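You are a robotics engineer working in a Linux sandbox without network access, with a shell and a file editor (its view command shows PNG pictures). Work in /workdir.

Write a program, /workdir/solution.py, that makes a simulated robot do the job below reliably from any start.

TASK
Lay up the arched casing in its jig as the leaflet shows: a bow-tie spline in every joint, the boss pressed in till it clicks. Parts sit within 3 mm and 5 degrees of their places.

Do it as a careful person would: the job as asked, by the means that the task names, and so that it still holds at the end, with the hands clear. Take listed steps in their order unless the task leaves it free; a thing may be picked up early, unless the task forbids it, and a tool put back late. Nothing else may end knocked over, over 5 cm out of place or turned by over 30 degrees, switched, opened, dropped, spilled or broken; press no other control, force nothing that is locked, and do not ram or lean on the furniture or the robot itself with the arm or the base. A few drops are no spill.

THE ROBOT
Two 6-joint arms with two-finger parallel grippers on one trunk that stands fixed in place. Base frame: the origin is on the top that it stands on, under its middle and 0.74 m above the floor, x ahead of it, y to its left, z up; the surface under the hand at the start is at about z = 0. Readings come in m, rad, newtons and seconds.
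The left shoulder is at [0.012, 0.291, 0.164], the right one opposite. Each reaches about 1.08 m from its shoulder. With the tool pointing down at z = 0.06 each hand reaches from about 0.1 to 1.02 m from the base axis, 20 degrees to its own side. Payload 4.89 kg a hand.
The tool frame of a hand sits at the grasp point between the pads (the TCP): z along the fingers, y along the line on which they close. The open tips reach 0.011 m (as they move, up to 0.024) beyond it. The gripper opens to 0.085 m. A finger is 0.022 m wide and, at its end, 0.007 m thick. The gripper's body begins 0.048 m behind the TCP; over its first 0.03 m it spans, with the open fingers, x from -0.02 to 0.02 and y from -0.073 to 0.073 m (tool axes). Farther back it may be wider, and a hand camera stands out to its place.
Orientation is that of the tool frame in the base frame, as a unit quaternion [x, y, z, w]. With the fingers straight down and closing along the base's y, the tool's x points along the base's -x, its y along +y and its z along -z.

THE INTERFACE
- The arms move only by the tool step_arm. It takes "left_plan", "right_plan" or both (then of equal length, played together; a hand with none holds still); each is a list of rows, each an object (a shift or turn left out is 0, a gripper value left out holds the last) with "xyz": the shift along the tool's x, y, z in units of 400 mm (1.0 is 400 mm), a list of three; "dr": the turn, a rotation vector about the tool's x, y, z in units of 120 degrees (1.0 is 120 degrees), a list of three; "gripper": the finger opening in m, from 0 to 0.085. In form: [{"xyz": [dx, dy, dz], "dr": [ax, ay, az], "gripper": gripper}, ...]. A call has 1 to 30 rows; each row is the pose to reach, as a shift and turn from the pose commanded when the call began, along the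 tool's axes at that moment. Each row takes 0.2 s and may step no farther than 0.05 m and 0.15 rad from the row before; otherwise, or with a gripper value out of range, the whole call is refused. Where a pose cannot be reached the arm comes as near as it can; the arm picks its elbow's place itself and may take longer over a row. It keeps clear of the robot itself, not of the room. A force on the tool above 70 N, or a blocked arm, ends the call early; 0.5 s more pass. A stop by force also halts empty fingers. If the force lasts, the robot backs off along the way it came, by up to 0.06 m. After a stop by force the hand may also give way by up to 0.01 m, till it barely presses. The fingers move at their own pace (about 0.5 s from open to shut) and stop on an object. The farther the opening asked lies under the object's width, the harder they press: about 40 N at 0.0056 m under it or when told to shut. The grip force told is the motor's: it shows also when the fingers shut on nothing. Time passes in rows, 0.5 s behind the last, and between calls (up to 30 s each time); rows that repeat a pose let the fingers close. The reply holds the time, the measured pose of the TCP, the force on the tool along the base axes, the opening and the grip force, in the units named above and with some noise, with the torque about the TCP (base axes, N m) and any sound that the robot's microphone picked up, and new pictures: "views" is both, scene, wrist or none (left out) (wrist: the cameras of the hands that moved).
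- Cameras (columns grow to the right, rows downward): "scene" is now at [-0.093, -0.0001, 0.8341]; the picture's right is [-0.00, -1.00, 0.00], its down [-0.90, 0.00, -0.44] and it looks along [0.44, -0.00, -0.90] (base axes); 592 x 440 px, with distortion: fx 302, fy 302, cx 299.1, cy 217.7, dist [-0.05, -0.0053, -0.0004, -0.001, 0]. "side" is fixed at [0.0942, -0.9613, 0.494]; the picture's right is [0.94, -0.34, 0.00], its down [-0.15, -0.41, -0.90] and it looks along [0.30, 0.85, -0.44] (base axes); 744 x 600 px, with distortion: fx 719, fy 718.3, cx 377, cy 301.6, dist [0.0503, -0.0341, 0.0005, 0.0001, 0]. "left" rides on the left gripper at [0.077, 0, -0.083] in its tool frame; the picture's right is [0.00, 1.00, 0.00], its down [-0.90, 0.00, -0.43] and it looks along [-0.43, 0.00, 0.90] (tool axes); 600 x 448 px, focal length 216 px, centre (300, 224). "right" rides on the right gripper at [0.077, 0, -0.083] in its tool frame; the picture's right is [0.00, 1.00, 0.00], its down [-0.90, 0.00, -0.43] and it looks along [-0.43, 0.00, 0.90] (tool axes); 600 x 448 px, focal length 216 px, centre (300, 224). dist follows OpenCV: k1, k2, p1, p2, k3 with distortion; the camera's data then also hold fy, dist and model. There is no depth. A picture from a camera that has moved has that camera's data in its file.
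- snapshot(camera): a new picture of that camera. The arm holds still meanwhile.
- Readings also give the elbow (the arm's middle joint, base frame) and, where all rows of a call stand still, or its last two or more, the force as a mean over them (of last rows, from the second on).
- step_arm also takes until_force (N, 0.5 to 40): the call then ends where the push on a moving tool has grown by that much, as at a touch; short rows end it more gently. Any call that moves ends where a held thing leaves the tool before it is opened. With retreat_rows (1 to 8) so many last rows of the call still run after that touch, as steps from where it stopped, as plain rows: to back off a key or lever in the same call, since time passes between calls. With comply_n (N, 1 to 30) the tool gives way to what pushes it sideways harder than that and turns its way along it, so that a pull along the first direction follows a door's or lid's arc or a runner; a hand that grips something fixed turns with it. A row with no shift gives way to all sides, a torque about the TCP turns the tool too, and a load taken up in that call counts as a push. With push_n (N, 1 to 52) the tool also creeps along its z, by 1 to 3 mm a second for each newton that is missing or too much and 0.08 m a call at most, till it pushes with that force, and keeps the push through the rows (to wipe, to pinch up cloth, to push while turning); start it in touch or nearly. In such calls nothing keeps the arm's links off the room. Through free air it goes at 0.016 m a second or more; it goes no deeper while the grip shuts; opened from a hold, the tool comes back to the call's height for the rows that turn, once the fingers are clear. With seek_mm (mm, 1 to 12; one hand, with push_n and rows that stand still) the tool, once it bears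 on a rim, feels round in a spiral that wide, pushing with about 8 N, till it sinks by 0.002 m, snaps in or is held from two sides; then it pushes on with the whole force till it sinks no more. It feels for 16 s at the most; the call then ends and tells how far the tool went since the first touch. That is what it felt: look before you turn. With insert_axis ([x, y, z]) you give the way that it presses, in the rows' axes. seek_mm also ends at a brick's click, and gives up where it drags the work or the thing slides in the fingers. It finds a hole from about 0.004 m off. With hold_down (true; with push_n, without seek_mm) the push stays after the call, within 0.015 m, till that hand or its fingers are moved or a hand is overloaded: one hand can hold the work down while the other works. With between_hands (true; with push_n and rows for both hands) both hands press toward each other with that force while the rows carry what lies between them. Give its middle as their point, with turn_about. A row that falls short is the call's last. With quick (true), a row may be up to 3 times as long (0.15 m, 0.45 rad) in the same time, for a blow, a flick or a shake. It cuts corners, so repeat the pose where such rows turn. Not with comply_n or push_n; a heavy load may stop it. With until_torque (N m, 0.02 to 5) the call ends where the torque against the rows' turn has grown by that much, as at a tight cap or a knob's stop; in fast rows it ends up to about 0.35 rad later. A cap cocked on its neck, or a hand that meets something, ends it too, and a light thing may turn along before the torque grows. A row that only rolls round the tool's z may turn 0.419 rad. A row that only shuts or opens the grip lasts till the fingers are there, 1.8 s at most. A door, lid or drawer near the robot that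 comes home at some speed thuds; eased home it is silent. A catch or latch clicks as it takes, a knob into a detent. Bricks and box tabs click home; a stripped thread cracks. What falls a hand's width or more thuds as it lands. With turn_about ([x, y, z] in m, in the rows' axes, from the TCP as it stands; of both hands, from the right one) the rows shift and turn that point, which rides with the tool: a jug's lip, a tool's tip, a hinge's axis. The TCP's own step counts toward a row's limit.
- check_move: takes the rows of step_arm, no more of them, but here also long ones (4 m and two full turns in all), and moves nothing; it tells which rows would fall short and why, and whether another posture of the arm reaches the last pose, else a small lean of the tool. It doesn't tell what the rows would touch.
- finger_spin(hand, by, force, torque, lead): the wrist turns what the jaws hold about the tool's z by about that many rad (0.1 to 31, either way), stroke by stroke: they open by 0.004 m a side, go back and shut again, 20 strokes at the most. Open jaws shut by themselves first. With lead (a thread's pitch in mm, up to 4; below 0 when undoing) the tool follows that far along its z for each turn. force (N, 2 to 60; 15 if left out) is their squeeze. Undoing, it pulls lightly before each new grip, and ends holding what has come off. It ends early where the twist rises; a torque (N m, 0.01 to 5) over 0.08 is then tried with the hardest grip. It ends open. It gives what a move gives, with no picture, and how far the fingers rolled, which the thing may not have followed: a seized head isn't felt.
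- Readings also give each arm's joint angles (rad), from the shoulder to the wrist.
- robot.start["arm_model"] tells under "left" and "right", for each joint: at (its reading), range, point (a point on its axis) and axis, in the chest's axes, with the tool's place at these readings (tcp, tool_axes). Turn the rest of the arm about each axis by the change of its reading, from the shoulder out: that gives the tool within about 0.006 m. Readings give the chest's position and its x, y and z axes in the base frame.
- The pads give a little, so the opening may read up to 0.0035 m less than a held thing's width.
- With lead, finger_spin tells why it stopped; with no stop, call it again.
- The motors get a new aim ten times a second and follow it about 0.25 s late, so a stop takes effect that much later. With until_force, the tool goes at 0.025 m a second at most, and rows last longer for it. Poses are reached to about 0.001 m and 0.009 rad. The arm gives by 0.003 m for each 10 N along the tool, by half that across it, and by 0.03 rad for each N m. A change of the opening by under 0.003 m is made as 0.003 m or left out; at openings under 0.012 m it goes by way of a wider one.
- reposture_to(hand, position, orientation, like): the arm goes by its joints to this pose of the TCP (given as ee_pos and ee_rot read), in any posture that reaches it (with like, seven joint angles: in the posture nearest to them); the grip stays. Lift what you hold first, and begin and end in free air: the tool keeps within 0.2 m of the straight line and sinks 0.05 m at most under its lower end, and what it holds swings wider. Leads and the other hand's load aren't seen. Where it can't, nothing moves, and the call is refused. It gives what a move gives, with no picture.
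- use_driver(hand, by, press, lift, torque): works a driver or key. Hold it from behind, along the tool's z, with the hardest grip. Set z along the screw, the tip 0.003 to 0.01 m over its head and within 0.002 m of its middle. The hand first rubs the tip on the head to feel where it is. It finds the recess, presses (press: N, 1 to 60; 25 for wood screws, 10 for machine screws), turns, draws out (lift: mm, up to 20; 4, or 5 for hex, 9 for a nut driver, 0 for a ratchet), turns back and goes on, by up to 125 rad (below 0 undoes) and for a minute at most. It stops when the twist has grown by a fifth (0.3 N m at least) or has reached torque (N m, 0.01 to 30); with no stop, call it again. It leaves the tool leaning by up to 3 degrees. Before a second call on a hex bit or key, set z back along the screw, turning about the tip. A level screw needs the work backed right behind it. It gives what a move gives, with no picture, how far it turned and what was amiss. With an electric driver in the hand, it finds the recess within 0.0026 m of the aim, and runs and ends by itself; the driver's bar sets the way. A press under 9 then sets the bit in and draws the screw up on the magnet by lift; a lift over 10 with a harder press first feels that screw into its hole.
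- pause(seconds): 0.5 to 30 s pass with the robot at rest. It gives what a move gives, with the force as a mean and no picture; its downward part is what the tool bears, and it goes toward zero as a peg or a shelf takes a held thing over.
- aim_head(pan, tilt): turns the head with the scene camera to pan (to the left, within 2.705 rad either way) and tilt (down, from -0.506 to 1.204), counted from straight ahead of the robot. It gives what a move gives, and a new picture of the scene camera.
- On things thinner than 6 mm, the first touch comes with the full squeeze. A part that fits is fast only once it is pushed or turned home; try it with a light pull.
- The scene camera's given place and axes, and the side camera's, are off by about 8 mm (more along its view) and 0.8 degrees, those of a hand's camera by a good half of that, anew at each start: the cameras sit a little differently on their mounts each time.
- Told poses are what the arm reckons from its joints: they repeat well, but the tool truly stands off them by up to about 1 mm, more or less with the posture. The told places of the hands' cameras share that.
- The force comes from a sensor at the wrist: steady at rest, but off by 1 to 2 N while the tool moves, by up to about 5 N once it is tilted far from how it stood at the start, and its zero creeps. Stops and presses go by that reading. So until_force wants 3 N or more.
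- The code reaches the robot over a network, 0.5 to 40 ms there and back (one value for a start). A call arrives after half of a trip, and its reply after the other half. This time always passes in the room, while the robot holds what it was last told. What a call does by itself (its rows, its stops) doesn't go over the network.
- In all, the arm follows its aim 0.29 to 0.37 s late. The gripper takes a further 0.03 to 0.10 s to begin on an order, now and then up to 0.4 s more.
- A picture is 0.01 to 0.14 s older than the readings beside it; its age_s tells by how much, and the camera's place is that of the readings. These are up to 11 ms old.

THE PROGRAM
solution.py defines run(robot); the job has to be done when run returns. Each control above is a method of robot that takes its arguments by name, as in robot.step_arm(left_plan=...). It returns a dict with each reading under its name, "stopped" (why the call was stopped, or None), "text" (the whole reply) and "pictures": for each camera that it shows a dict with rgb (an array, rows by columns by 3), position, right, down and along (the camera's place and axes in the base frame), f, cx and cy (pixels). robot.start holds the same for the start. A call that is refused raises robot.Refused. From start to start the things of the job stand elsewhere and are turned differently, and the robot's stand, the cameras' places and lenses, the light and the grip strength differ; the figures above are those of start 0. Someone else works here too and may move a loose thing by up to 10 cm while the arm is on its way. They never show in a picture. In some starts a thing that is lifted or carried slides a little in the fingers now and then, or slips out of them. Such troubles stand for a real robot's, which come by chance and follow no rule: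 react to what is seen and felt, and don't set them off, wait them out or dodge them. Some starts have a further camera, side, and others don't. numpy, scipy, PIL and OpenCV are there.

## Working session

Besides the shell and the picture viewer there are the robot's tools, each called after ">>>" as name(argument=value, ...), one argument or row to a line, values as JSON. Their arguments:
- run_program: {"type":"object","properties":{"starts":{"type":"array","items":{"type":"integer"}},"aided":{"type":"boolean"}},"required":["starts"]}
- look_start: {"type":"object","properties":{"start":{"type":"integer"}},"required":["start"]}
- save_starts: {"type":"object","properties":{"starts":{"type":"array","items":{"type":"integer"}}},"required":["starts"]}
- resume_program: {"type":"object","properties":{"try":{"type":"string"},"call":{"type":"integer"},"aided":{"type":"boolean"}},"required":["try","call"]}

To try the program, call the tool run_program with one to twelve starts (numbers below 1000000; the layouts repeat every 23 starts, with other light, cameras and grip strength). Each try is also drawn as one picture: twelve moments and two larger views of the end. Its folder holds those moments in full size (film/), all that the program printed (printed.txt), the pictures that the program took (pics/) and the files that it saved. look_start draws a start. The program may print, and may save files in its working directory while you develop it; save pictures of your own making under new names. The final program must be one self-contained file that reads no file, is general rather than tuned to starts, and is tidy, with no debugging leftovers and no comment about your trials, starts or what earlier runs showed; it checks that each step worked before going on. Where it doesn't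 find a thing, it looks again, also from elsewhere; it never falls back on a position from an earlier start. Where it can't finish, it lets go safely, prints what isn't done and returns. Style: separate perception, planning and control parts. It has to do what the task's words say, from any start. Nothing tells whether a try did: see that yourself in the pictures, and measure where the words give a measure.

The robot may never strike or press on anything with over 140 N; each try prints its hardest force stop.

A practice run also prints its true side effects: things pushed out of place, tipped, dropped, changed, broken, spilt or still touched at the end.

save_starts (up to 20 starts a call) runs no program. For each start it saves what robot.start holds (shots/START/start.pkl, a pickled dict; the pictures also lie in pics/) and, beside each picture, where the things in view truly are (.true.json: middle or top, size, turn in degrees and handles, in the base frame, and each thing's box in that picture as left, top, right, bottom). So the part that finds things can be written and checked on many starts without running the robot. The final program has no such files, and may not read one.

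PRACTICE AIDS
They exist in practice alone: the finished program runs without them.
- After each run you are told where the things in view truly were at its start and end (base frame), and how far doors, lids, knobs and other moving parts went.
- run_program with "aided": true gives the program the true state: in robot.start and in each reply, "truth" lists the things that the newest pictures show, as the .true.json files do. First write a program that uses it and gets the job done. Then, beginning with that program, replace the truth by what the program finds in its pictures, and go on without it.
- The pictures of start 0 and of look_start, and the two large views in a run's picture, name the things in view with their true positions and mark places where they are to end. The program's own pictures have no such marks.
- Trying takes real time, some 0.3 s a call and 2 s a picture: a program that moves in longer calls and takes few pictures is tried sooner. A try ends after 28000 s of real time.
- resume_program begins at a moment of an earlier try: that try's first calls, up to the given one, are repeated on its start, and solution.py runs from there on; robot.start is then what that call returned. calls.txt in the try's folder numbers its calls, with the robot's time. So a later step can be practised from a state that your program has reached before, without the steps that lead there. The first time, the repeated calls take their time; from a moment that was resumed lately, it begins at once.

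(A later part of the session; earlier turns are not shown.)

```bash
cd /workdir; cat src/10_shapes.py src/20_robot.py
```

```text
"""Lay up the arched casing in its jig: keystone, imposts, segments, splines and boss, in the leaflet's order.

The file has five parts: models of the things and of the robot, perception, planning, control, and the job.
Lengths are in metres, angles in radians, and poses are 4x4 matrices in the base frame.
"""
import functools
import itertools
import re
from collections import namedtuple

import cv2
import numpy as np
from numpy.linalg import inv, norm
from scipy.spatial.transform import Rotation

HANDS = ("right", "left")
ALONG_X, ALONG_Y, UP = np.eye(3)
DEG = np.pi / 180


# ======================================================================================================
# Models: geometry, the things of the job, the robot
# ======================================================================================================

def rigid(shift=(0, 0, 0), turn=(0, 0, 0)):
    """The pose with this translation and rotation vector."""
    pose = np.eye(4)
    pose[:3, :3] = cv2.Rodrigues(np.array(turn, float))[0]
    pose[:3, 3] = shift
    return pose


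def about(point, turn):
    """A turn about a point."""
    return rigid(point, turn) @ rigid(-point)


def flat(x=0.0, y=0.0, z=0.0, yaw=0.0):
    """A pose that is turned about the vertical alone."""
    return rigid((x, y, z), (0, 0, yaw))


def moved(pose, shift):
    pose = pose.copy()
    pose[..., :3, 3] += shift
    return pose


def apply(pose, points):
    """Points taken from a pose's frame into the outer one; both may be batches."""
    return points @ pose[..., :3, :3].swapaxes(-1, -2) + pose[..., None, :3, 3]


def unit(vectors):
    return vectors / np.maximum(norm(vectors, axis=-1, keepdims=True), 1e-12)


def turn_between(a, b):
    """The rotation vector from pose a to pose b, in a's axes."""
    return Rotation.from_matrix(a[:3, :3].T @ b[:3, :3]).as_rotvec()


def tilt_of(pose):
    return np.arccos(np.clip(pose[2, 2], -1, 1))


def blend(a, b, share):
    """The pose that lies a share of the way from a to b."""
    return moved(a, share * (b[:3, 3] - a[:3, 3])) @ rigid(turn=share * turn_between(a, b))


def arc(radius, start, end, pieces):
    angles = np.linspace(start, end, pieces + 1)
    return radius * np.c_[np.cos(angles), np.sin(angles)]


def mirrored(outline):
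    return (np.asarray(outline) * [-1, 1])[::-1]


def both_sides(half):
    return np.vstack([half, mirrored(half)])


def widened(outline, by):
    """A counter-clockwise outline with its sides moved outward."""
    sides = unit(np.roll(outline, -1, 0) - outline)
    after = np.c_[sides[:, 1], -sides[:, 0]]
    before = np.roll(after, 1, 0)
    return outline + by * (after + before) / (1 + (after * before).sum(1))[:, None]


def at_height(outline, z):
    return np.c_[outline, np.full(len(outline), z)]


def rim(outline, z, closed=True):
    """The level edges along an outline."""
    corners = at_height(outline, z)
    edges = np.stack([corners, np.roll(corners, -1, 0)], 1)
    return edges if closed else edges[:-1]


def posts(corners, low, high):
    """The upright edges at some corners."""
    return np.stack([at_height(corners, low), at_height(corners, high)], 1)


def block(outline, low, high):
    """The corners of an upright prism."""
    return np.vstack([at_height(outline, low), at_height(outline, high)])


def box(low, high):
    return np.array(list(itertools.product(*zip(low, high))), float)


def fill(image, points, value):
    """Paint the convex hull of some pixel coordinates."""
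    hull = cv2.convexHull(np.clip(points, -5000, 5000).astype(np.float32))
    cv2.fillConvexPoly(image, np.round(hull * 16).astype(np.int32), value, shift=4)


def level(angle):
    """The level direction at an angle from x."""
    return np.array([np.cos(angle), np.sin(angle), 0])


# A way to hold a part: the point between the pads, the direction in which they close, the width, how awkward it is.
Grip = namedtuple("Grip", "centre closing width cost")


def with_offsets(grip, *offsets, width=None):
    """A grip, and the more awkward ones with the pads slid sideways along their faces."""
    across = np.cross(UP, grip.closing)
    return [grip] + [Grip(grip.centre + side * by * across, grip.closing, width or grip.width, grip.cost + 4 + 2 * k)
                     for k, by in enumerate(offsets) for side in (1, -1)]


class Shape:
    """A rigid thing in its own frame, standing on z = 0.

    edges: its visible edges; layers: (outline, bottom, top), later ones replacing earlier ones;
    blocks: convex pieces that cover it; turns: the yaws that leave it alike; twins: other turns about its
    centre that do; tips: the turns by which it can fall over; sunk: how much of it ends up hidden in its place;
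    proud: how far above that place it is let go, to be pressed home.
    Its rests are its poses on a flat ground, its leans those against a step.
    """
    CELL = 0.00025

    def __init__(self, name, edges, layers, blocks, grips=(), turns=(0,), twins=(), tips=(), sunk=0.0, proud=0.0):
        self.name, self.edges, self.blocks = name, np.vstack(edges), blocks
        self.grips, self.turns, self.sunk, self.proud = grips, turns, sunk, proud
        self.corners = np.vstack(blocks)
        self.low, self.high = self.corners.min(0), self.corners.max(0)
        self.centre = (self.low + self.high) / 2
        self.radius = norm(self.corners - self.centre, axis=1).max()
        self.twins = [about(self.centre, turn) for turn in [*np.outer(turns, UP), *twins]]
        self.rests = [np.eye(4)] + [self._resting(turn) for turn in tips]
        self.leans = [self._resting(share * np.array(turn)) for turn in tips for share in (1 / 3, 2 / 3)]
        columns, rows = ((self.high - self.low)[:2] / self.CELL).astype(int) + 5
        self.bottom, self.top = np.full((2, rows, columns), -1, np.float32)
        for outline, bottom, top in layers:
            cells = np.round(self._cells(outline) * 16).astype(np.int32)
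            cv2.fillPoly(self.bottom, [cells], float(bottom), shift=4)
            cv2.fillPoly(self.top, [cells], float(top), shift=4)
        self.top = cv2.erode(self.top, np.ones((3, 3), np.uint8))
        highest = np.argwhere(self.top == self.top.max()).mean(0)[::-1]
        self.crown = np.r_[self.low[:2] + (highest - 2) * self.CELL, self.top.max()]

    def _cells(self, points):
        return (points[..., :2] - self.low[:2]) / self.CELL + 2

    def _resting(self, turn):
        pose = rigid(turn=turn)
        corners = apply(pose, self.corners)
        return moved(pose, -np.r_[apply(pose, self.centre[None])[0, :2], corners[:, 2].min()])

    def contains(self, points):
        """Which points, given in this shape's frame, lie within it."""
        cells = np.clip(np.round(self._cells(points)).astype(int), 0, np.array(self.top.shape[::-1]) - 1)
        cell, z = (cells[..., 1], cells[..., 0]), points[..., 2]
        return (z < self.top[cell] - 0.0002) & (z > self.bottom[cell] + 0.0002)

    def hides(self, points, eye):
        """Which points this shape hides from the eye, all given in its frame."""
        rays = unit(eye - points) + 1e-9
        ends = (np.stack([self.low, self.high])[:, None] - points) / rays
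        enter, leave = np.maximum(ends.min(0).max(1), 0.0008), ends.max(0).min(1)
        near = np.flatnonzero(enter < leave)
        steps = enter[near, None] + (leave - enter)[near, None] * np.linspace(0, 1, 30) ** 1.5
        hidden = np.zeros(len(points), bool)
        hidden[near] = self.contains(points[near, None] + rays[near, None] * steps[..., None]).any(1)
        return hidden


# Sizes of the jig and the parts. The jig's origin is the centre of the arch, and its y points to the keystone.
JIG_TOP, JIG_FLOOR = 0.024, 0.018
INNER, MIDDLE, OUTER = 0.128, 0.154, 0.180
THICK, POCKET_FLOOR, HEAD_TOP = 0.022, 0.012, 0.030
KEY_ANGLE, SEGMENT_ANGLE = 9 * DEG, 40.5 * DEG
KEY_MIDDLE, HOLE_MIDDLE = 0.1656, 0.1885
BOSS_STEM, BOSS_TOP = 0.009, 0.0197


def pocket(mouth, inward):
    """The outline of a half bow-tie that starts at mouth and runs at the angle inward."""
    along = np.array([np.cos(inward), np.sin(inward)])
    across = np.array([along[1], -along[0]])
    return mouth + np.array([[0.006, 0], [0.0105, 0.0184], [-0.0105, 0.0184], [-0.006, 0]]) @ [across, along]


def make_jig():
    plate = both_sides([[0.2095, -0.066], [0.2095, 0.2216]])
    inner, outer = INNER - 0.0005, OUTER + 0.0005
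    recess = both_sides(np.vstack([
        arc(inner, np.arcsin(0.126 / inner), 0.004, 16),
        [[0.1235, 0.0005], [0.1235, -0.0485], [0.1845, -0.0485], [0.1845, 0.0005]],
        arc(outer, 0.004, np.arccos(0.029 / outer), 16), [[0.033, 0.2055]]]))
    mouth = widened(recess, 0.0006)
    edges = [rim(plate, JIG_TOP), rim(plate, 0), rim(mouth, JIG_TOP - 0.0003), rim(recess, JIG_FLOOR + 0.0004)]
    return Shape("jig", edges, [(plate, 0, JIG_TOP), (mouth, 0, JIG_FLOOR)], [block(plate, 0, JIG_TOP)])


def make_keystone():
    def side(distance):
        return np.array([distance * np.tan(KEY_ANGLE) + 0.0001, distance - KEY_MIDDLE])

    foot, neck, crown = side(0.1262), side(0.1724), side(0.2053)
    notch = pocket(side(MIDDLE * np.cos(KEY_ANGLE)), np.pi - KEY_ANGLE)
    body, head = both_sides([foot, crown]), both_sides([neck, crown])
    flank = np.vstack([foot, notch[::-1], neck])
    hole = arc(0.0077, np.pi / 8, 2 * np.pi + np.pi / 8, 8)[:-1] + [0, HOLE_MIDDLE - KEY_MIDDLE]
    edges = [rim(np.vstack([mirrored(flank), flank]), THICK, False), rim(widened(head, -0.0003), HEAD_TOP - 0.0016),
             rim(widened(head, -0.0015), HEAD_TOP), rim(hole, HEAD_TOP), rim(body, 0.0007),
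             rim(notch, POCKET_FLOOR), rim(mirrored(notch), POCKET_FLOOR),
             posts(body[[0, 3]], 0.001, THICK - 0.001), posts(body[1:3], 0.001, HEAD_TOP - 0.001)]
    layers = [(body, 0, THICK), (head, 0, HEAD_TOP - 0.0016), (widened(head, -0.0015), 0, HEAD_TOP),
              (hole, 0, 0.02), (notch, 0, POCKET_FLOOR), (mirrored(notch), 0, POCKET_FLOOR)]
    grips = with_offsets(Grip((0, 0, 0.012), ALONG_Y, 0.079, 0), 0.008) + [Grip((0, 0.006, 0.012), ALONG_X, 0.058, 2)]
    return Shape("keystone", edges, layers, [block(body, 0, THICK), block(head, 0, HEAD_TOP)], grips,
                 tips=[np.pi / 2 * level(angle * DEG) for angle in (0, 81, 180, -81)], sunk=JIG_TOP - JIG_FLOOR)


def make_impost():
    body = both_sides([[0.03, -0.024], [0.03, 0.024]])
    notch = pocket(np.array([0, 0.024]), -np.pi / 2)
    edges = [rim(np.vstack([body[:2], notch[::-1], body[2:]]), THICK), rim(widened(body, -0.0005), 0.0005),
             rim(notch, POCKET_FLOOR), posts(body, 0.001, THICK - 0.001), posts(notch, POCKET_FLOOR, THICK - 0.001)]
    grips = (with_offsets(Grip((0, 0, 0.011), ALONG_X, 0.060, 0), 0.012)
             + with_offsets(Grip((0, 0, 0.011), ALONG_Y, 0.048, 0.2), 0.016))
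    tips = [np.pi / 2 * level(angle * DEG) for angle in (0, 90, 180, -90)] + [np.pi * ALONG_X]
    return Shape("impost", edges, [(body, 0, THICK), (notch, 0, POCKET_FLOOR)], [block(body, 0, THICK)], grips,
                 tips=tips, sunk=JIG_TOP - JIG_FLOOR)


def make_segment():
    end = (np.pi - SEGMENT_ANGLE) / 2
    outer, inner = (arc(radius, end, np.pi - end, 6) - [0, MIDDLE] for radius in (OUTER + 0.0002, INNER))
    notch = pocket((outer[0] + inner[0]) / 2, end + np.pi / 2)
    body, face = np.vstack([outer, inner[::-1]]), np.vstack([inner[0], notch[::-1], outer[0]])
    edges = [rim(np.vstack([face, outer[1:-1], mirrored(face), inner[-2:0:-1]]), THICK), rim(body, 0.001),
             rim(notch, POCKET_FLOOR), rim(mirrored(notch), POCKET_FLOOR),
             posts(body[[0, 6, 7, 13]], 0.001, THICK - 0.001)]
    layers = [(body, 0, THICK), (notch, 0, POCKET_FLOOR), (mirrored(notch), 0, POCKET_FLOOR)]
    blocks = [block(np.vstack([outer[k:k + 2], inner[k:k + 2]]), 0, THICK) for k in range(6)]
    grips = [Grip(MIDDLE * (radial - ALONG_Y) + 0.011 * UP, radial, 0.0525, k ** 2)
             for k in range(-2, 3) for radial in [level((90 - 5 * k) * DEG)]]
    return Shape("segment", edges, layers, blocks, grips, sunk=JIG_TOP - JIG_FLOOR)


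def make_spline():
    body = both_sides([[0.01, -0.018], [0.00555, 0], [0.01, 0.018]])
    edges = [rim(body, 0.0233), rim(body, 0.002), posts(body[[0, 2, 3, 5]], 0.002, 0.023)]
    blocks = [block(body[[0, 1, 4, 5]], 0, 0.024), block(body[1:5], 0, 0.024)]
    grips = (with_offsets(Grip((0, 0, 0.012), ALONG_Y, 0.036, 0), 0.006, 0.01)
             + with_offsets(Grip((0, 0, 0.012), ALONG_X, 0.0166, 1), 0.011, width=0.02)
             + [Grip((0, 0, 0.012), UP, 0.024, 0)])
    return Shape("spline", edges, [(body, 0.002, 0.0233)], blocks, grips, turns=(0, np.pi),
                 twins=np.pi * np.eye(3)[:2], tips=np.pi / 2 * np.eye(3)[:2], sunk=THICK - POCKET_FLOOR)


def make_boss():
    cap, stem, dome = (arc(radius, 0, 2 * np.pi, sides)[:-1]
                       for radius, sides in ((0.0139, 16), (0.0065, 8), (0.0051, 8)))
    grips = [Grip((0, 0, 0.014), level(angle), 0.027, 0) for angle in np.arange(6) * np.pi / 6]
    return Shape("boss", [rim(cap, BOSS_TOP), rim(dome, BOSS_TOP), rim(cap, BOSS_STEM), rim(stem, 0.0005)],
                 [(cap, BOSS_STEM, BOSS_TOP), (stem, 0, BOSS_TOP)],
                 [block(cap, BOSS_STEM, BOSS_TOP), block(stem, 0, BOSS_STEM)], grips,
                 turns=np.arange(12) * np.pi / 6, twins=np.outer(np.arange(0, 360, 2) * DEG, UP),
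                 tips=np.outer([46, 90, 180], DEG * ALONG_X), sunk=BOSS_STEM, proud=0.004)


def make_leaflet():
    corners = np.array([[x, y, z] for x in (-0.21, 0.21) for y, z in ((0, 0), (0.177, 0.265), (0.193, 0))])
    return Shape("leaflet", [corners[[[0, 1], [1, 4], [4, 3], [3, 0]]]], [], [corners])


JIG, LEAFLET = make_jig(), make_leaflet()
KEYSTONE, IMPOST, SEGMENT, SPLINE, BOSS = make_keystone(), make_impost(), make_segment(), make_spline(), make_boss()
PART_SHAPES = (SEGMENT, KEYSTONE, IMPOST, SPLINE, BOSS)


class Thing:
    """A shape at a pose, and from how far it was last measured."""

    def __init__(self, shape, pose, seen_from=np.inf):
        self.shape, self.pose, self.seen_from = shape, pose, seen_from

    @property
    def middle(self):
        return apply(self.pose, self.shape.centre[None])[0]

    @property
    def blocks(self):
        return [apply(self.pose, corners) for corners in self.shape.blocks]

    @property
    def corners(self):
        return apply(self.pose, self.shape.corners)

    @property
    def crown(self):
        return apply(self.pose, self.shape.crown[None])[0]

    @property
    def upright(self):
        return tilt_of(self.pose) < 20 * DEG

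    @property
    def raised(self):
        """Whether it lies on something else than the table."""
        return self.corners[:, 2].min() > 0.008


class Slot:
    """A place in the jig: its pose in the jig's frame, the slots it joins, and the part in it, if any."""

    def __init__(self, name, shape, pose, mates=()):
        self.name, self.shape, self.pose, self.mates, self.part = name, shape, pose, mates, None


def along_arch(by):
    """A segment's pose, in its own frame, after it has slid a short way along its recess."""
    return flat(by, 0, 0, -by / MIDDLE)


def make_slots():
    """The places in the leaflet's order."""
    def on_arch(angle, z):
        return flat(MIDDLE * np.cos(angle), MIDDLE * np.sin(angle), z, angle - np.pi / 2)

    keystone = Slot("keystone", KEYSTONE, flat(0, KEY_MIDDLE, JIG_FLOOR))
    imposts, segments, splines = [], [], []
    for side, sign, foot in (("right", 1, 0), ("left", -1, np.pi)):
        impost = Slot(f"{side} impost", IMPOST, flat(sign * MIDDLE, -0.024, JIG_FLOOR))
        lower = Slot(f"lower {side} segment", SEGMENT, on_arch(foot + sign * 0.5 * SEGMENT_ANGLE, JIG_FLOOR), [impost])
        upper = Slot(f"upper {side} segment", SEGMENT, on_arch(foot + sign * 1.5 * SEGMENT_ANGLE, JIG_FLOOR),
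                     [lower, keystone])
        chain = [impost, lower, upper, keystone]
        for k, joint in enumerate(("bottom", "middle", "top")):
            pose = on_arch(foot + sign * k * SEGMENT_ANGLE, JIG_FLOOR + POCKET_FLOOR) @ flat(yaw=np.pi / 2)
            splines.append(Slot(f"{joint} {side} spline", SPLINE, pose, chain[k:k + 2]))
        imposts.append(impost)
        segments += [lower, upper]
    boss = Slot("boss", BOSS, flat(0, HOLE_MIDDLE, JIG_FLOOR + HEAD_TOP - BOSS_STEM), [keystone])
    return [keystone] + imposts + segments + splines + [boss]


# An arm's posture is given by six numbers that stay well-behaved when they are interpolated: the shoulder's
# pan, the TCP's reach along the arm's plane, the TCP's height, the wrist's pitch, its yaw, and the tool's roll.
# The left arm is the mirror image of the right one.
ARM_BASE = np.array([0.06, -0.42, 0.164])
UPPER_ARM, FOREARM, WRIST_OFFSET, WRIST_LINK, TOOL_LENGTH = 0.425, 0.392, 0.134, 0.1, 0.242
JOINT_LOW = np.array([-2.93, -1.6, 0.3, -1.1, 0.3, -3.0])
JOINT_HIGH = np.array([2.93, 1.9, 2.84, 4.7, 2.84, 3.0])
SIDE = {"right": np.array([1.0, 1.0, 1.0]), "left": np.array([1.0, -1.0, 1.0])}
CAMERA_IN_TOOL = np.array([[0, -0.9026, -0.4305, 0.077], [1, 0, 0, 0], [0, -0.4305, 0.9026, -0.083], [0, 0, 0, 1]])
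WIDEST, PAD_HALF_WIDTH = 0.085, 0.011
MAST_FOOT = [block(arc(0.05, 0, 2 * np.pi, 12), 0, 0.045), box((-0.09, -0.027, 0), (0.065, 0.027, 0.1))]
MAST = np.vstack([box((-0.13, -0.027, 0.08), (-0.02, 0.027, 0.1)), box((-0.2, -0.027, 0.7), (-0.12, 0.027, 0.75))])


def arm_foot(hand):
    return ARM_BASE * SIDE[hand] * [1, 1, 0]


def _sided(hand, pose):
    """Poses mirrored between the right arm's side and this hand's."""
    flip = np.r_[SIDE[hand], 1]
    return pose * flip * flip[:, None]


def posture_for(hand, tools):
    """The postures that put the tool at these poses (not numbers where there is none)."""
    tools = _sided(hand, tools)
    x, z, tcp = tools[..., :3, 0], tools[..., :3, 2], tools[..., :3, 3] - ARM_BASE
    wrist = tcp - TOOL_LENGTH * z
    with np.errstate(invalid="ignore"):
        pan = np.arctan2(wrist[..., 1], wrist[..., 0]) - np.arcsin(WRIST_OFFSET / norm(wrist[..., :2], axis=-1))
    out = np.stack([np.cos(pan), np.sin(pan), 0 * pan], -1)
    pitch = np.arctan2(-(z * out).sum(-1), -z[..., 2])
    back = np.sin(pitch)[..., None] * UP - np.cos(pitch)[..., None] * out
    yaw = np.arccos(np.clip((z * np.cross(UP, out)).sum(-1), -1, 1))
    roll = np.arctan2((x * np.cross(z, back)).sum(-1), (x * back).sum(-1))
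    return np.stack([pan, (tcp * out).sum(-1), tools[..., 2, 3], pitch, yaw, roll], -1)


class Arm:
    """One arm in a batch of postures: its tool poses, its joint angles, and its links as capsules.

    The links are: base, shoulder, upper arm, forearm, three wrists, gripper, camera, knuckles, two fingers.
    """
    RADII = np.array([0.06, 0.04, 0.05, 0.038, 0.04, 0.04, 0.04, 0.04, 0.0, 0.033, 0.014, 0.014])

    def __init__(self, hand, postures, gap=WIDEST):
        self.hand, self.gap = hand, gap
        pan, reach, height, pitch, yaw, roll = np.atleast_2d(postures).T[..., None]
        out = np.hstack([np.cos(pan), np.sin(pan), 0 * pan])
        side = np.cross(UP, out)
        forward = np.cos(pitch) * out - np.sin(pitch) * UP
        z = np.cos(yaw) * side - np.sin(yaw) * (np.sin(pitch) * out + np.cos(pitch) * UP)
        x = -np.cos(roll) * forward - np.sin(roll) * np.cross(z, forward)
        y = np.cross(z, x)
        tcp = ARM_BASE * [1, 1, 0] + reach * out + (WRIST_OFFSET + TOOL_LENGTH * np.cos(yaw)) * side + height * UP
        wrist3 = tcp - TOOL_LENGTH * z
        wrist2 = wrist3 - WRIST_LINK * forward
        ahead, above = ((wrist2 - ARM_BASE) * out).sum(1, keepdims=True), wrist2[:, 2:] - ARM_BASE[2]
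        with np.errstate(invalid="ignore"):
            bend = np.arccos((ahead ** 2 + above ** 2 - UPPER_ARM ** 2 - FOREARM ** 2) / (2 * UPPER_ARM * FOREARM))
        lean = np.arctan2(ahead, above) - np.arctan2(FOREARM * np.sin(bend), UPPER_ARM + FOREARM * np.cos(bend))
        self.joints = np.hstack([pan, lean, bend, lean + bend - pitch, yaw, roll])
        self.reachable = ((self.joints > JOINT_LOW) & (self.joints < JOINT_HIGH)).all(1)
        tools = np.tile(np.eye(4), (len(tcp), 1, 1))
        tools[:, :3] = np.stack([x, y, z, tcp], -1)
        self.tools = _sided(hand, tools)

        shoulder, upper = ARM_BASE + 0.138 * side, np.sin(lean) * out + np.cos(lean) * UP
        elbow, wrist1 = shoulder + UPPER_ARM * upper - 0.131 * side, wrist2 - 0.127 * side
        base, spread = ARM_BASE + 0 * tcp, (np.reshape(gap, (-1, 1)) / 2 + 0.008) * y
        camera, knuckles = tcp + 0.098 * x - 0.102 * z, tcp - 0.053 * z
        links = [(base - 0.1 * UP, base + 0.02 * UP), (shoulder - 0.1 * side, shoulder + 0.02 * side),
                 (shoulder, shoulder + 0.4 * upper), (elbow, wrist1), (wrist1 - 0.02 * side, wrist1 + 0.12 * side),
                 (wrist2 - 0.01 * forward, wrist2 + 0.11 * forward), (wrist3 - 0.02 * z, wrist3 + 0.06 * z),
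                 (tcp - 0.15 * z, tcp - 0.095 * z), (camera - 0.01 * y, camera + 0.01 * y),
                 (knuckles - spread, knuckles + spread),
                 (tcp + spread - 0.03 * z, tcp + spread), (tcp - spread - 0.03 * z, tcp - spread)]
        self.links = np.nan_to_num(np.moveaxis(np.array(links), 2, 0) * SIDE[hand])


def tip_reach(gap):
    """How far the fingertips stand out beyond the TCP at an opening."""
    return np.interp(gap, [0, 0.02, 0.036, 0.05, 0.06, 0.075, 0.085],
                     [0.024, 0.0242, 0.0229, 0.0211, 0.019, 0.0148, 0.0108])


def gripper_blocks(gap):
    """The gripper as eight-cornered blocks in the tool's frame: the two tapering fingers first, the camera last."""
    inside, tip = gap / 2, tip_reach(gap)
    finger = box((-PAD_HALF_WIDTH, inside, tip), (PAD_HALF_WIDTH, inside + 0.007, tip - 0.044))
    finger[1::2] = box((-0.0145, inside, tip), (0.0145, inside + 0.031, tip - 0.044))[1::2]
    knuckle = box((-0.0195, inside + 0.002, -0.09), (0.0195, inside + 0.032, tip - 0.044))
    return [corners * [1, side, 1] for corners in (finger, knuckle) for side in (1, -1)] + [
        box((-0.022, -0.045, -0.09), (0.022, 0.045, -0.046)), box((-0.038, -0.038, -0.16), (0.038, 0.038, -0.06)),
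        box((0.04, -0.026, -0.125), (0.11, 0.026, -0.074))]


def robot_blocks(arm, camera):
    """Convex pieces that cover an arm as the named camera sees it."""
    blocks = [apply(arm.tools[0], corners) for corners in gripper_blocks(arm.gap)[:-1 if camera == arm.hand else None]]
    ball = unit(np.vstack([box((-1, -1, -1), (1, 1, 1)), np.eye(3), -np.eye(3)]))
    elbow = np.array([arm.links[0, 2, 1], arm.links[0, 3, 0]])
    for ends, radius in zip([elbow, *arm.links[0]], (0.105, 0.08, 0.085, 0.07, 0.06, 0.06, 0.06, 0.055)):
        blocks.append(np.vstack([end + radius * ball for end in ends]))
    return blocks + [block(arm_foot(arm.hand)[:2] + arc(0.082, 0, 2 * np.pi, 12), 0, 0.1)]
```

```bash
cd /workdir; cat src/30_vision.py
```

```text
# ======================================================================================================
# Perception: pictures, edge fits, the search for things, and the map of the table
# ======================================================================================================

GAMMA = 2.2


class View:
    """One picture, with where its camera was and which pixels the robot covers."""

    def __init__(self, picture, mount, blocks):
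        rgb = np.ascontiguousarray(picture["rgb"])
        self.focal = np.array([picture["f"], picture.get("fy") or picture["f"]], float)
        self.centre = np.array([picture["cx"], picture["cy"]]) - 0.5
        if picture.get("dist") is not None:
            lens = np.vstack([np.c_[np.diag(self.focal), self.centre], UP])
            rgb = cv2.undistort(rgb, lens, np.array(picture["dist"], float))
        axes = Rotation.from_matrix(np.stack([picture["right"], picture["down"], picture["along"]], 1))
        self.told = rigid(picture["position"], axes.as_rotvec())
        self.pose = self.told @ mount
        self.size = np.array(rgb.shape[1::-1])
        self.light = (rgb.astype(np.float32) + 10) ** GAMMA
        self.colour = np.log(cv2.GaussianBlur(rgb.astype(np.float32), (0, 0), 0.8) + 5)
        self.warmth = self.colour[..., 0] - self.colour[..., 2]
        robot = self.outline(blocks)
        robot[:2], robot[-2:], robot[:, :2], robot[:, -2:] = 1, 1, 1, 1
        self.covered = grown(robot, 2)

    @property
    def eye(self):
        return self.pose[:3, 3]

    def to_pixels(self, in_camera):
        return self.centre + self.focal * in_camera[..., :2] / np.maximum(in_camera[..., 2:], 1e-3)

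    def project(self, points):
        return self.to_pixels(apply(inv(self.pose), points))

    def on_plane(self, pixels, z):
        """Where the rays through these pixels meet the level plane at z (far away if they do not)."""
        rays = np.c_[(pixels - self.centre) / self.focal, np.ones(len(pixels))] @ self.pose[:3, :3].T
        return self.eye + rays * (z - self.eye[2]) / np.minimum(rays[:, 2:], -1e-3)

    def sample(self, image, pixels, outside):
        """An image's values at some pixels, and a given value where they are out of the frame."""
        at = np.round(np.clip(pixels, -1, self.size)).astype(int)
        inside = ((at >= 0) & (at < self.size)).all(-1)
        return np.where(inside, image[at[..., 1] * inside, at[..., 0] * inside], outside)

    def resample(self, image, points):
        """What an image of this view shows at a grid of points in the room."""
        return cv2.remap(image.astype(np.float32), self.project(points).astype(np.float32), None, cv2.INTER_LINEAR)

    def outline(self, blocks):
        """The mask of the pixels that these convex blocks cover."""
        mask, near = np.zeros(self.size[::-1], np.uint8), 0.02
        for corners in blocks:
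            corners = apply(inv(self.pose), corners)
            front, behind = corners[corners[:, 2] > near], corners[corners[:, 2] <= near, None]
            if len(front):
                cuts = front + (behind - front) * (front[:, 2:] - near) / (front[:, 2:] - behind[..., 2:])
                fill(mask, self.to_pixels(np.vstack([front, cuts.reshape(-1, 3)])), 1)
        return mask

    def table_warmth(self):
        """The commonest of the bluish colours, or None if there is little blue to be seen."""
        counts, levels = np.histogram(self.warmth[~self.covered & (self.colour[..., 2] > 4)], 40, (-0.8, 0))
        warm = np.median(self.warmth[self.warmth > np.percentile(self.warmth, 90)])
        counts = np.convolve(counts, [1, 2, 1], "same") * (levels[1:] < warm - 0.5)
        peaks = np.flatnonzero((counts > max(8000, 0.3 * counts.max())) & (counts >= np.roll(counts, -1)))
        return levels[peaks[0]] + 0.01 if len(peaks) else None


# Points on a shape, the pixels at which their edges were found, the edges' normals there, and how clear they are.
Matches = namedtuple("Matches", "points pixels normals strength")


def match_edges(view, shape, in_camera, others, reach):
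    """Pair points on a shape's visible edges with the nearest clear edges of the picture."""
    ends = apply(in_camera, shape.edges)
    ahead = (ends[..., 2] > 0.02).all(1)
    ends = view.to_pixels(ends)
    counts = np.minimum(np.round(norm(ends[:, 1] - ends[:, 0], axis=1) / 3.5), 120).astype(int) * ahead
    edge = np.repeat(np.arange(len(counts)), counts)
    share = (np.arange(len(edge)) - np.repeat(np.cumsum(counts) - counts, counts) + 0.7) / (counts[edge] + 0.4)
    points = shape.edges[edge, 0] + share[:, None] * (shape.edges[edge, 1] - shape.edges[edge, 0])
    pixels = view.to_pixels(apply(in_camera, points))
    seen = ~view.sample(view.covered, pixels, True)
    for other, other_in_camera in [(shape, in_camera)] + [(o.shape, inv(view.pose) @ o.pose) for o in others]:
        back = inv(other_in_camera)
        seen[seen] = ~other.hides(apply(back @ in_camera, points[seen]), back[:3, 3])
    points, pixels, along = points[seen], pixels[seen], unit(ends[edge[seen], 1] - ends[edge[seen], 0])
    normals = along[:, ::-1] * [-1, 1]
    if not len(points):
        return Matches(points, pixels, normals, np.zeros(0))

    offsets, stretch = np.arange(-reach - 1, reach + 1.1, 0.5), np.arange(-1.5, 1.6)
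    grid = (pixels[:, None, None] + normals[:, None, None] * offsets[:, None, None]
            + along[:, None, None] * stretch[:, None]).astype(np.float32).reshape(len(points), -1, 2)
    light = cv2.remap(view.light, grid, None, cv2.INTER_CUBIC, borderMode=cv2.BORDER_REPLICATE)
    light = np.maximum(light.reshape(len(points), len(offsets), -1, 3).mean(2), 100)
    # Blur acts on linear light, so an edge is placed in that; how clear it is shows better in compressed tones.
    slope, contrast = (norm(tones[:, 2:] - tones[:, :-2], axis=2) for tones in (light, 10 * light ** (0.5 / GAMMA)))
    before, here, after, contrast = slope[:, :-2], slope[:, 1:-1], slope[:, 2:], contrast[:, 1:-1]
    merit = contrast * ((here >= after) & (here > before)) * np.exp(-2 * (offsets[2:-2] / reach) ** 2)
    best = np.arange(len(points)), merit.argmax(1)
    bend = np.minimum(before[best] - 2 * here[best] + after[best], -1e-6)
    found = offsets[2:-2][best[1]] + np.clip(0.25 * (before[best] - after[best]) / bend, -0.5, 0.5)
    strength = np.clip((contrast[best] - 1) / 4, 0, 1) * (merit[best] > 0)
    return Matches(points, pixels + normals * found[:, None], normals, strength)


def fit_edges(sights, arrange, spread, reaches):
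    """Find the parameters that lay shapes' edges on the edges in pictures.

    sights: (view, shape, things that may hide it); arrange(x) gives each shape's pose in its camera's frame;
    spread: how far from zero each parameter is expected to be. Returns them and the share of edges confirmed.
    """
    spread, x = np.array(spread, float), np.zeros(len(spread))
    for reach in reaches:
        matches = [match_edges(view, shape, pose, others, reach)
                   for (view, shape, others), pose in zip(sights, arrange(x * spread))]
        strength = np.concatenate([m.strength for m in matches])
        if len(strength) < 12:
            return x * spread, 0.0

        def misses(at):
            return np.concatenate([((view.to_pixels(apply(pose, m.points)) - m.pixels) * m.normals).sum(1)
                                   for (view, _, _), pose, m in zip(sights, arrange(at * spread), matches)])

        miss, step = misses(x), np.zeros(len(x))
        slopes = np.stack([misses(x + nudge) - miss for nudge in 0.01 * np.eye(len(x))], 1) / 0.01
        for tolerance in np.geomspace(reach / 2, reach / 5, 6):
            weighted = slopes.T * strength / (1 + ((miss + slopes @ step) / tolerance) ** 2)
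            step = -np.linalg.solve(weighted @ slopes + np.eye(len(x)), weighted @ miss + x)
        x = x + step
    return x * spread, float(np.mean(strength * np.exp(-(2 * misses(x) / reaches[-1]) ** 2)))


FREE_SPREAD = [0.003, 0.003, 0.003, 0.08, 0.08, 0.08]


def level_spread(shift, turn):
    """The spread for the fit of a thing that stays on its ground."""
    return [shift, shift, 1e-4, 1e-4, 1e-4, turn]


def search_reaches(view, point, slack):
    """Narrowing search distances in pixels, for edges near a point that may be off by slack."""
    pixel = apply(inv(view.pose), point[None])[0, 2] / view.focal[0]
    finest = np.clip(0.0013 / pixel, 2, 3.5)
    reaches = np.geomspace(np.clip(slack / pixel, finest + 0.5, 16), finest, 3 + int(slack > 0.003))
    return np.r_[reaches, finest]


def fit_group(views, group, others, pivot, spread, slack):
    """The common move of some things that fits some pictures best, and the share of their edges confirmed.

    The spread is that of shifts along and turns about the axes of the pivot, which is a pose.
    """
    def move(x):
        return pivot @ rigid(x[:3], x[3:]) @ inv(pivot)

    pairs = list(itertools.product(views, group))
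    sights = [(view, thing.shape, [other for other in group + others if other is not thing]) for view, thing in pairs]
    x, support = fit_edges(sights, lambda x: [inv(view.pose) @ move(x) @ thing.pose for view, thing in pairs],
                           spread, search_reaches(views[0], pivot[:3, 3], slack))
    return move(x), support


def fit_thing(views, thing, others, spread, slack, axes=np.eye(4)):
    """The pose near a thing's assumed one that fits some pictures best, and the share of its edges confirmed."""
    move, support = fit_group(views, [thing], others, moved(axes, thing.middle - axes[:3, 3]), spread, slack)
    return move @ thing.pose, support


def grown(mask, pixels):
    """A mask widened by some pixels, or narrowed if they are negative."""
    change = cv2.dilate if pixels > 0 else cv2.erode
    return change(mask.astype(np.uint8), np.ones((2 * abs(pixels) + 1,) * 2, np.uint8)) > 0


def yaws_of(shape, rest):
    """The yaws to try for a shape that lies in one of its ways."""
    return np.arange(0, 2 * np.pi / (len(shape.turns) if rest is shape.rests[0] else 1) - 0.01, 7.5 * DEG)


def plane_grid(low, high, cell, z):
    """Rows and columns of points on a level plane."""
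    return np.stack(np.meshgrid(np.arange(low[0], high[0], cell), np.arange(low[1], high[1], cell), [z]), -1)[:, :, 0]


def silhouette_guesses(view, signed, blob, shape, rests, cell, floor=0.0):
    """Poses whose silhouettes match a blob in a map of thing (+1), ground (-1) and unknown (0), best first.

    The map and the silhouettes are compared on the level plane through the thing's middle.
    """
    height = floor + shape.centre[2]
    patch = view.on_plane(np.argwhere(blob)[:, ::-1], height)[:, :2]
    low, high = patch.min(0) - shape.radius - 0.02, patch.max(0) + shape.radius + 0.02
    window = view.resample(signed, plane_grid(low, high, cell, height))
    guesses = []
    for rest in rests:
        scored = []
        for yaw in yaws_of(shape, rest):
            thing = Thing(shape, flat(z=floor, yaw=yaw) @ rest)
            thing.pose = moved(thing.pose, np.r_[(low + high) / 2 - thing.middle[:2], 0])
            shadows = [view.on_plane(view.project(corners), height)[:, :2] / cell for corners in thing.blocks]
            corner = np.vstack(shadows).min(0) - 4
            size = np.ceil(np.vstack(shadows).max(0) + 5 - corner).astype(int)[::-1]
            if (size >= window.shape).any():
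                continue
            inside = np.zeros(size, np.uint8)
            for shadow in shadows:
                fill(inside, shadow - corner, 1)
            ring, inside = grown(inside, 3) & (inside == 0), grown(inside, -1)
            template = (inside / inside.sum() - ring / ring.sum()).astype(np.float32) / 2
            _, score, _, best = cv2.minMaxLoc(cv2.matchTemplate(window, template, cv2.TM_CCORR))
            scored.append((score, moved(thing.pose, np.r_[low + (best - corner) * cell, 0])))
        guesses += peaks_of(scored)
    return sorted(guesses, key=lambda guess: -guess[0])


def peaks_of(scored):
    """Of scored guesses that go round in yaw, those that beat their neighbours."""
    scores = np.array([score for score, _ in scored])
    peaks = (scores >= np.roll(scores, 1)) & (scores >= np.roll(scores, -1))
    return [guess for guess, peak in zip(scored, peaks) if peak]


def outline_guesses(view, known, centre, shape, floor):
    """Scored poses near a point at which a shape's top edges lie on edges that the known things do not explain.

    Directions are compared as complex numbers with the angle doubled, so that it does not matter which side is darker.
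    """
    cell, half = 0.001, 0.1 + shape.radius
    explained = view.covered.astype(np.uint8)
    for thing in known:
        ends = np.clip(view.project(apply(thing.pose, thing.shape.edges)), -5000, 5000)
        cv2.polylines(explained, np.round(ends).astype(np.int32), False, 1, 2)
    edges = shape.edges[shape.edges[..., 2].min(1) > shape.high[2] - 0.009]
    grid = plane_grid(centre - half, centre + half, cell, floor + edges[..., 2].mean())
    down, right = np.gradient(view.resample(view.colour, grid), axis=(0, 1))
    field = ((right + 1j * down) ** 2).sum(2)
    field *= (view.resample(1 - explained, grid) > 0.5) / (np.abs(field) + 0.03 ** 2)
    field = cv2.GaussianBlur(np.dstack([field.real, field.imag]).astype(np.float32), (0, 0), 1.2)

    ends = edges[..., 0] + 1j * edges[..., 1]
    ends = ends[np.abs(ends[:, 1] - ends[:, 0]) > cell]
    strokes = [np.linspace(a, b, int(abs(b - a) / cell)) for a, b in ends]
    points = np.concatenate(strokes)
    normals = np.repeat(-np.exp(2j * np.angle(ends[:, 1] - ends[:, 0])), [len(stroke) for stroke in strokes])
    middle, scored = int(np.abs(points).max() / cell) + 1, []
    for yaw in yaws_of(shape, shape.rests[0]):
        at, values = points * np.exp(1j * yaw) / cell + middle * (1 + 1j), normals * np.exp(2j * yaw) / len(points)
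        template = np.zeros((2 * middle + 1, 2 * middle + 1, 2), np.float32)
        np.add.at(template, tuple(np.round([at.imag, at.real]).astype(int)), np.c_[values.real, values.imag])
        _, score, _, best = cv2.minMaxLoc(cv2.matchTemplate(field, template, cv2.TM_CCORR))
        scored.append((score, flat(*(centre[:2] - half + (np.array(best) + middle) * cell), floor, yaw)))
    return peaks_of(scored)


def silhouette_check(view, signed, thing):
    """Of a thing's silhouette: the share that can be judged, the share of that which is ground,
    and the share of its surroundings into which it might go on (wood, or hidden by the robot or the frame)."""
    outline = view.outline(thing.blocks)
    within, ring = signed[grown(outline, -1)], grown(outline, 4) & ~grown(outline, 1)
    if not within.any():
        return 0.0, 0.0, 0.0
    corners = view.project(thing.corners)
    in_frame = min(1.0, outline.sum() / cv2.contourArea(cv2.convexHull(corners.astype(np.float32))) + 0.15)
    clutter = np.mean((signed[ring] > 0) + 0.5 * view.covered[ring])
    return in_frame * np.mean(within != 0), np.mean(within[within != 0] < 0), clutter


def blobs_of(mask, least):
    """The connected regions of a mask, largest first."""
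    _, labels, stats, _ = cv2.connectedComponentsWithStats(
        cv2.morphologyEx(mask.astype(np.uint8), cv2.MORPH_OPEN, np.ones((3, 3), np.uint8)))
    return [labels == k for k in 1 + np.argsort(-stats[1:, cv2.CC_STAT_AREA]) if stats[k, cv2.CC_STAT_AREA] >= least]


def find_table(view, table_warmth):
    """The corners of the blue table top."""
    blue = blobs_of((view.warmth < table_warmth + 0.12) & ~view.covered & (view.colour[..., 2] > 3.6), 1500)
    if not blue:
        return None
    points = view.on_plane(np.argwhere(np.any(blue, 0))[::7, ::-1], 0)[:, :2]
    return cv2.boxPoints(cv2.minAreaRect(points[norm(points, axis=1) < 1.1].astype(np.float32)))


def find_jig(view, table_warmth, table):
    """The jig, as the plate-sized patch of wood on the table, the way round that its recess fits."""
    on_table = view.outline([at_height(table, 0)]) > 0
    signed = np.clip((view.warmth - table_warmth - 0.5) / 0.15, -1, 1) * ~view.covered
    fits = []
    for blob in blobs_of((signed > 0) & on_table, 2500)[:2]:
        for score, pose in silhouette_guesses(view, signed, blob, JIG, JIG.rests, 0.005)[:2]:
            if score > 0.6:
                fits.append(fit_thing([view], Thing(JIG, pose), [], [0.02, 0.02, 0.01, 0.01, 0.01, 0.1], 0.03))
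    if not fits:
        return None
    pose = max(fits, key=lambda fit: fit[1])[0]
    origin, aside = view.on_plane(view.project(apply(pose, np.array([[0, 0, JIG_TOP], [0.1, 0, JIG_TOP]]))), JIG_TOP)
    return Thing(JIG, flat(*origin[:2], 0, np.arctan2(*(aside - origin)[1::-1])))


def find_leaflet(view, table_warmth, table):
    """The leaflet, as the pale leaning board whose lower borders stand against the blue of the table."""
    excess = view.warmth - table_warmth
    pale = (np.abs(excess - 0.35) < 0.2) & (view.colour[..., 1] > np.median(view.colour[..., 1]))
    signed = cv2.GaussianBlur((pale.astype(np.float32) - (excess < 0.13)) * ~view.covered, (0, 0), 1.5)

    def border(inset):
        slope = unit(LEAFLET.corners[1] - LEAFLET.corners[0])
        foot = [np.array([x, 0, 0]) + inset * slope for x in np.linspace(-0.19, 0.19, 16)]
        return np.array(foot + [np.array([side * (0.21 - inset), 0, 0]) + up * slope
                                for side in (-1, 1) for up in np.linspace(0.02, 0.14, 8)])

    def score(places):
        poses = np.array([flat(x, y, 0, yaw) for x, y, yaw in places])
        inside, outside = (view.sample(signed, view.project(apply(poses, border(inset))), 0) for inset in (0.01, -0.01))
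        return (inside - outside).mean(1) / 2

    (near, right), (far, left) = table.min(0), table.max(0)
    places = np.array(list(itertools.product(np.arange(near, far, 0.012), np.arange(right + 0.2, left - 0.2, 0.02),
                                             np.arange(-110, -69, 5) * DEG)))
    for step in ((0.004, 0.006, 1.5 * DEG), (0.0015, 0.002, 0.5 * DEG)):
        places = places[score(places).argmax()] + np.array(list(itertools.product(range(-4, 5), repeat=3))) * step
    x, y, yaw = places[score(places).argmax()]
    return Thing(LEAFLET, flat(x, y, 0, yaw)) if score(places).max() > 0.4 else None


def calibrate(views, mount, jig, jig_spread, reaches):
    """How a camera sits on its mount, and where the jig is, from pictures of the jig."""
    def results(x):
        return mount @ rigid(x[:3], x[3:6]), jig.pose @ flat(x[6], x[7], 0, x[8])

    def arrange(x):
        seat, pose = results(x)
        return [inv(view.told @ seat) @ pose for view in views]

    spread = [0.006] * 3 + [0.01] * 3 + [jig_spread, jig_spread, 2 * jig_spread]
    x, support = fit_edges([(view, JIG, []) for view in views], arrange, spread, reaches)
    return *results(x), support


def measure_hold(view, tool, shape, hold, width):
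    """How a carried part sits in the fingers, as the tool's pose in its frame; None if it cannot be made out."""
    closing = tool[:3, 1]
    down = unit(closing * closing[2] - UP)
    axes = np.eye(4)
    axes[:3, :3] = np.c_[np.cross(closing, down), closing, down]
    pads = tool @ flat(z=tip_reach(width) - 0.008)

    def fit(sag, swing, spread, slack):
        guess = moved(pads @ rigid(turn=(0, swing, 0)) @ inv(pads) @ tool @ inv(hold), sag * down)
        pose, support = fit_thing([view], Thing(shape, guess), [], spread, slack, axes)
        return support, inv(pose) @ tool

    steady = fit(0, 0, [0.0004, 0.0002, 0.0004, 0.003, 0.005, 0.005], 0.0015)
    sagged = [fit(sag, 0, [0.0003, 0.0002, 0.002, 0.003, 0.005, 0.005], 0.002) for sag in (0.002, 0.005, 0.008)]
    swung = [fit(sag, swing, [0.002, 0.0003, 0.002, 0.005, 0.06, 0.02], 0.003)
             for sag in (0, 0.004) for swing in (0, 0.12, -0.12, 0.25, -0.25)]
    doubts = [0] + [0.05] * len(sagged) + [0.3] * len(swung)
    (support, found), _ = max(zip([steady] + sagged + swung, doubts), key=lambda pair: pair[0][0] - pair[1])
    return found if support > 0.35 else None
```

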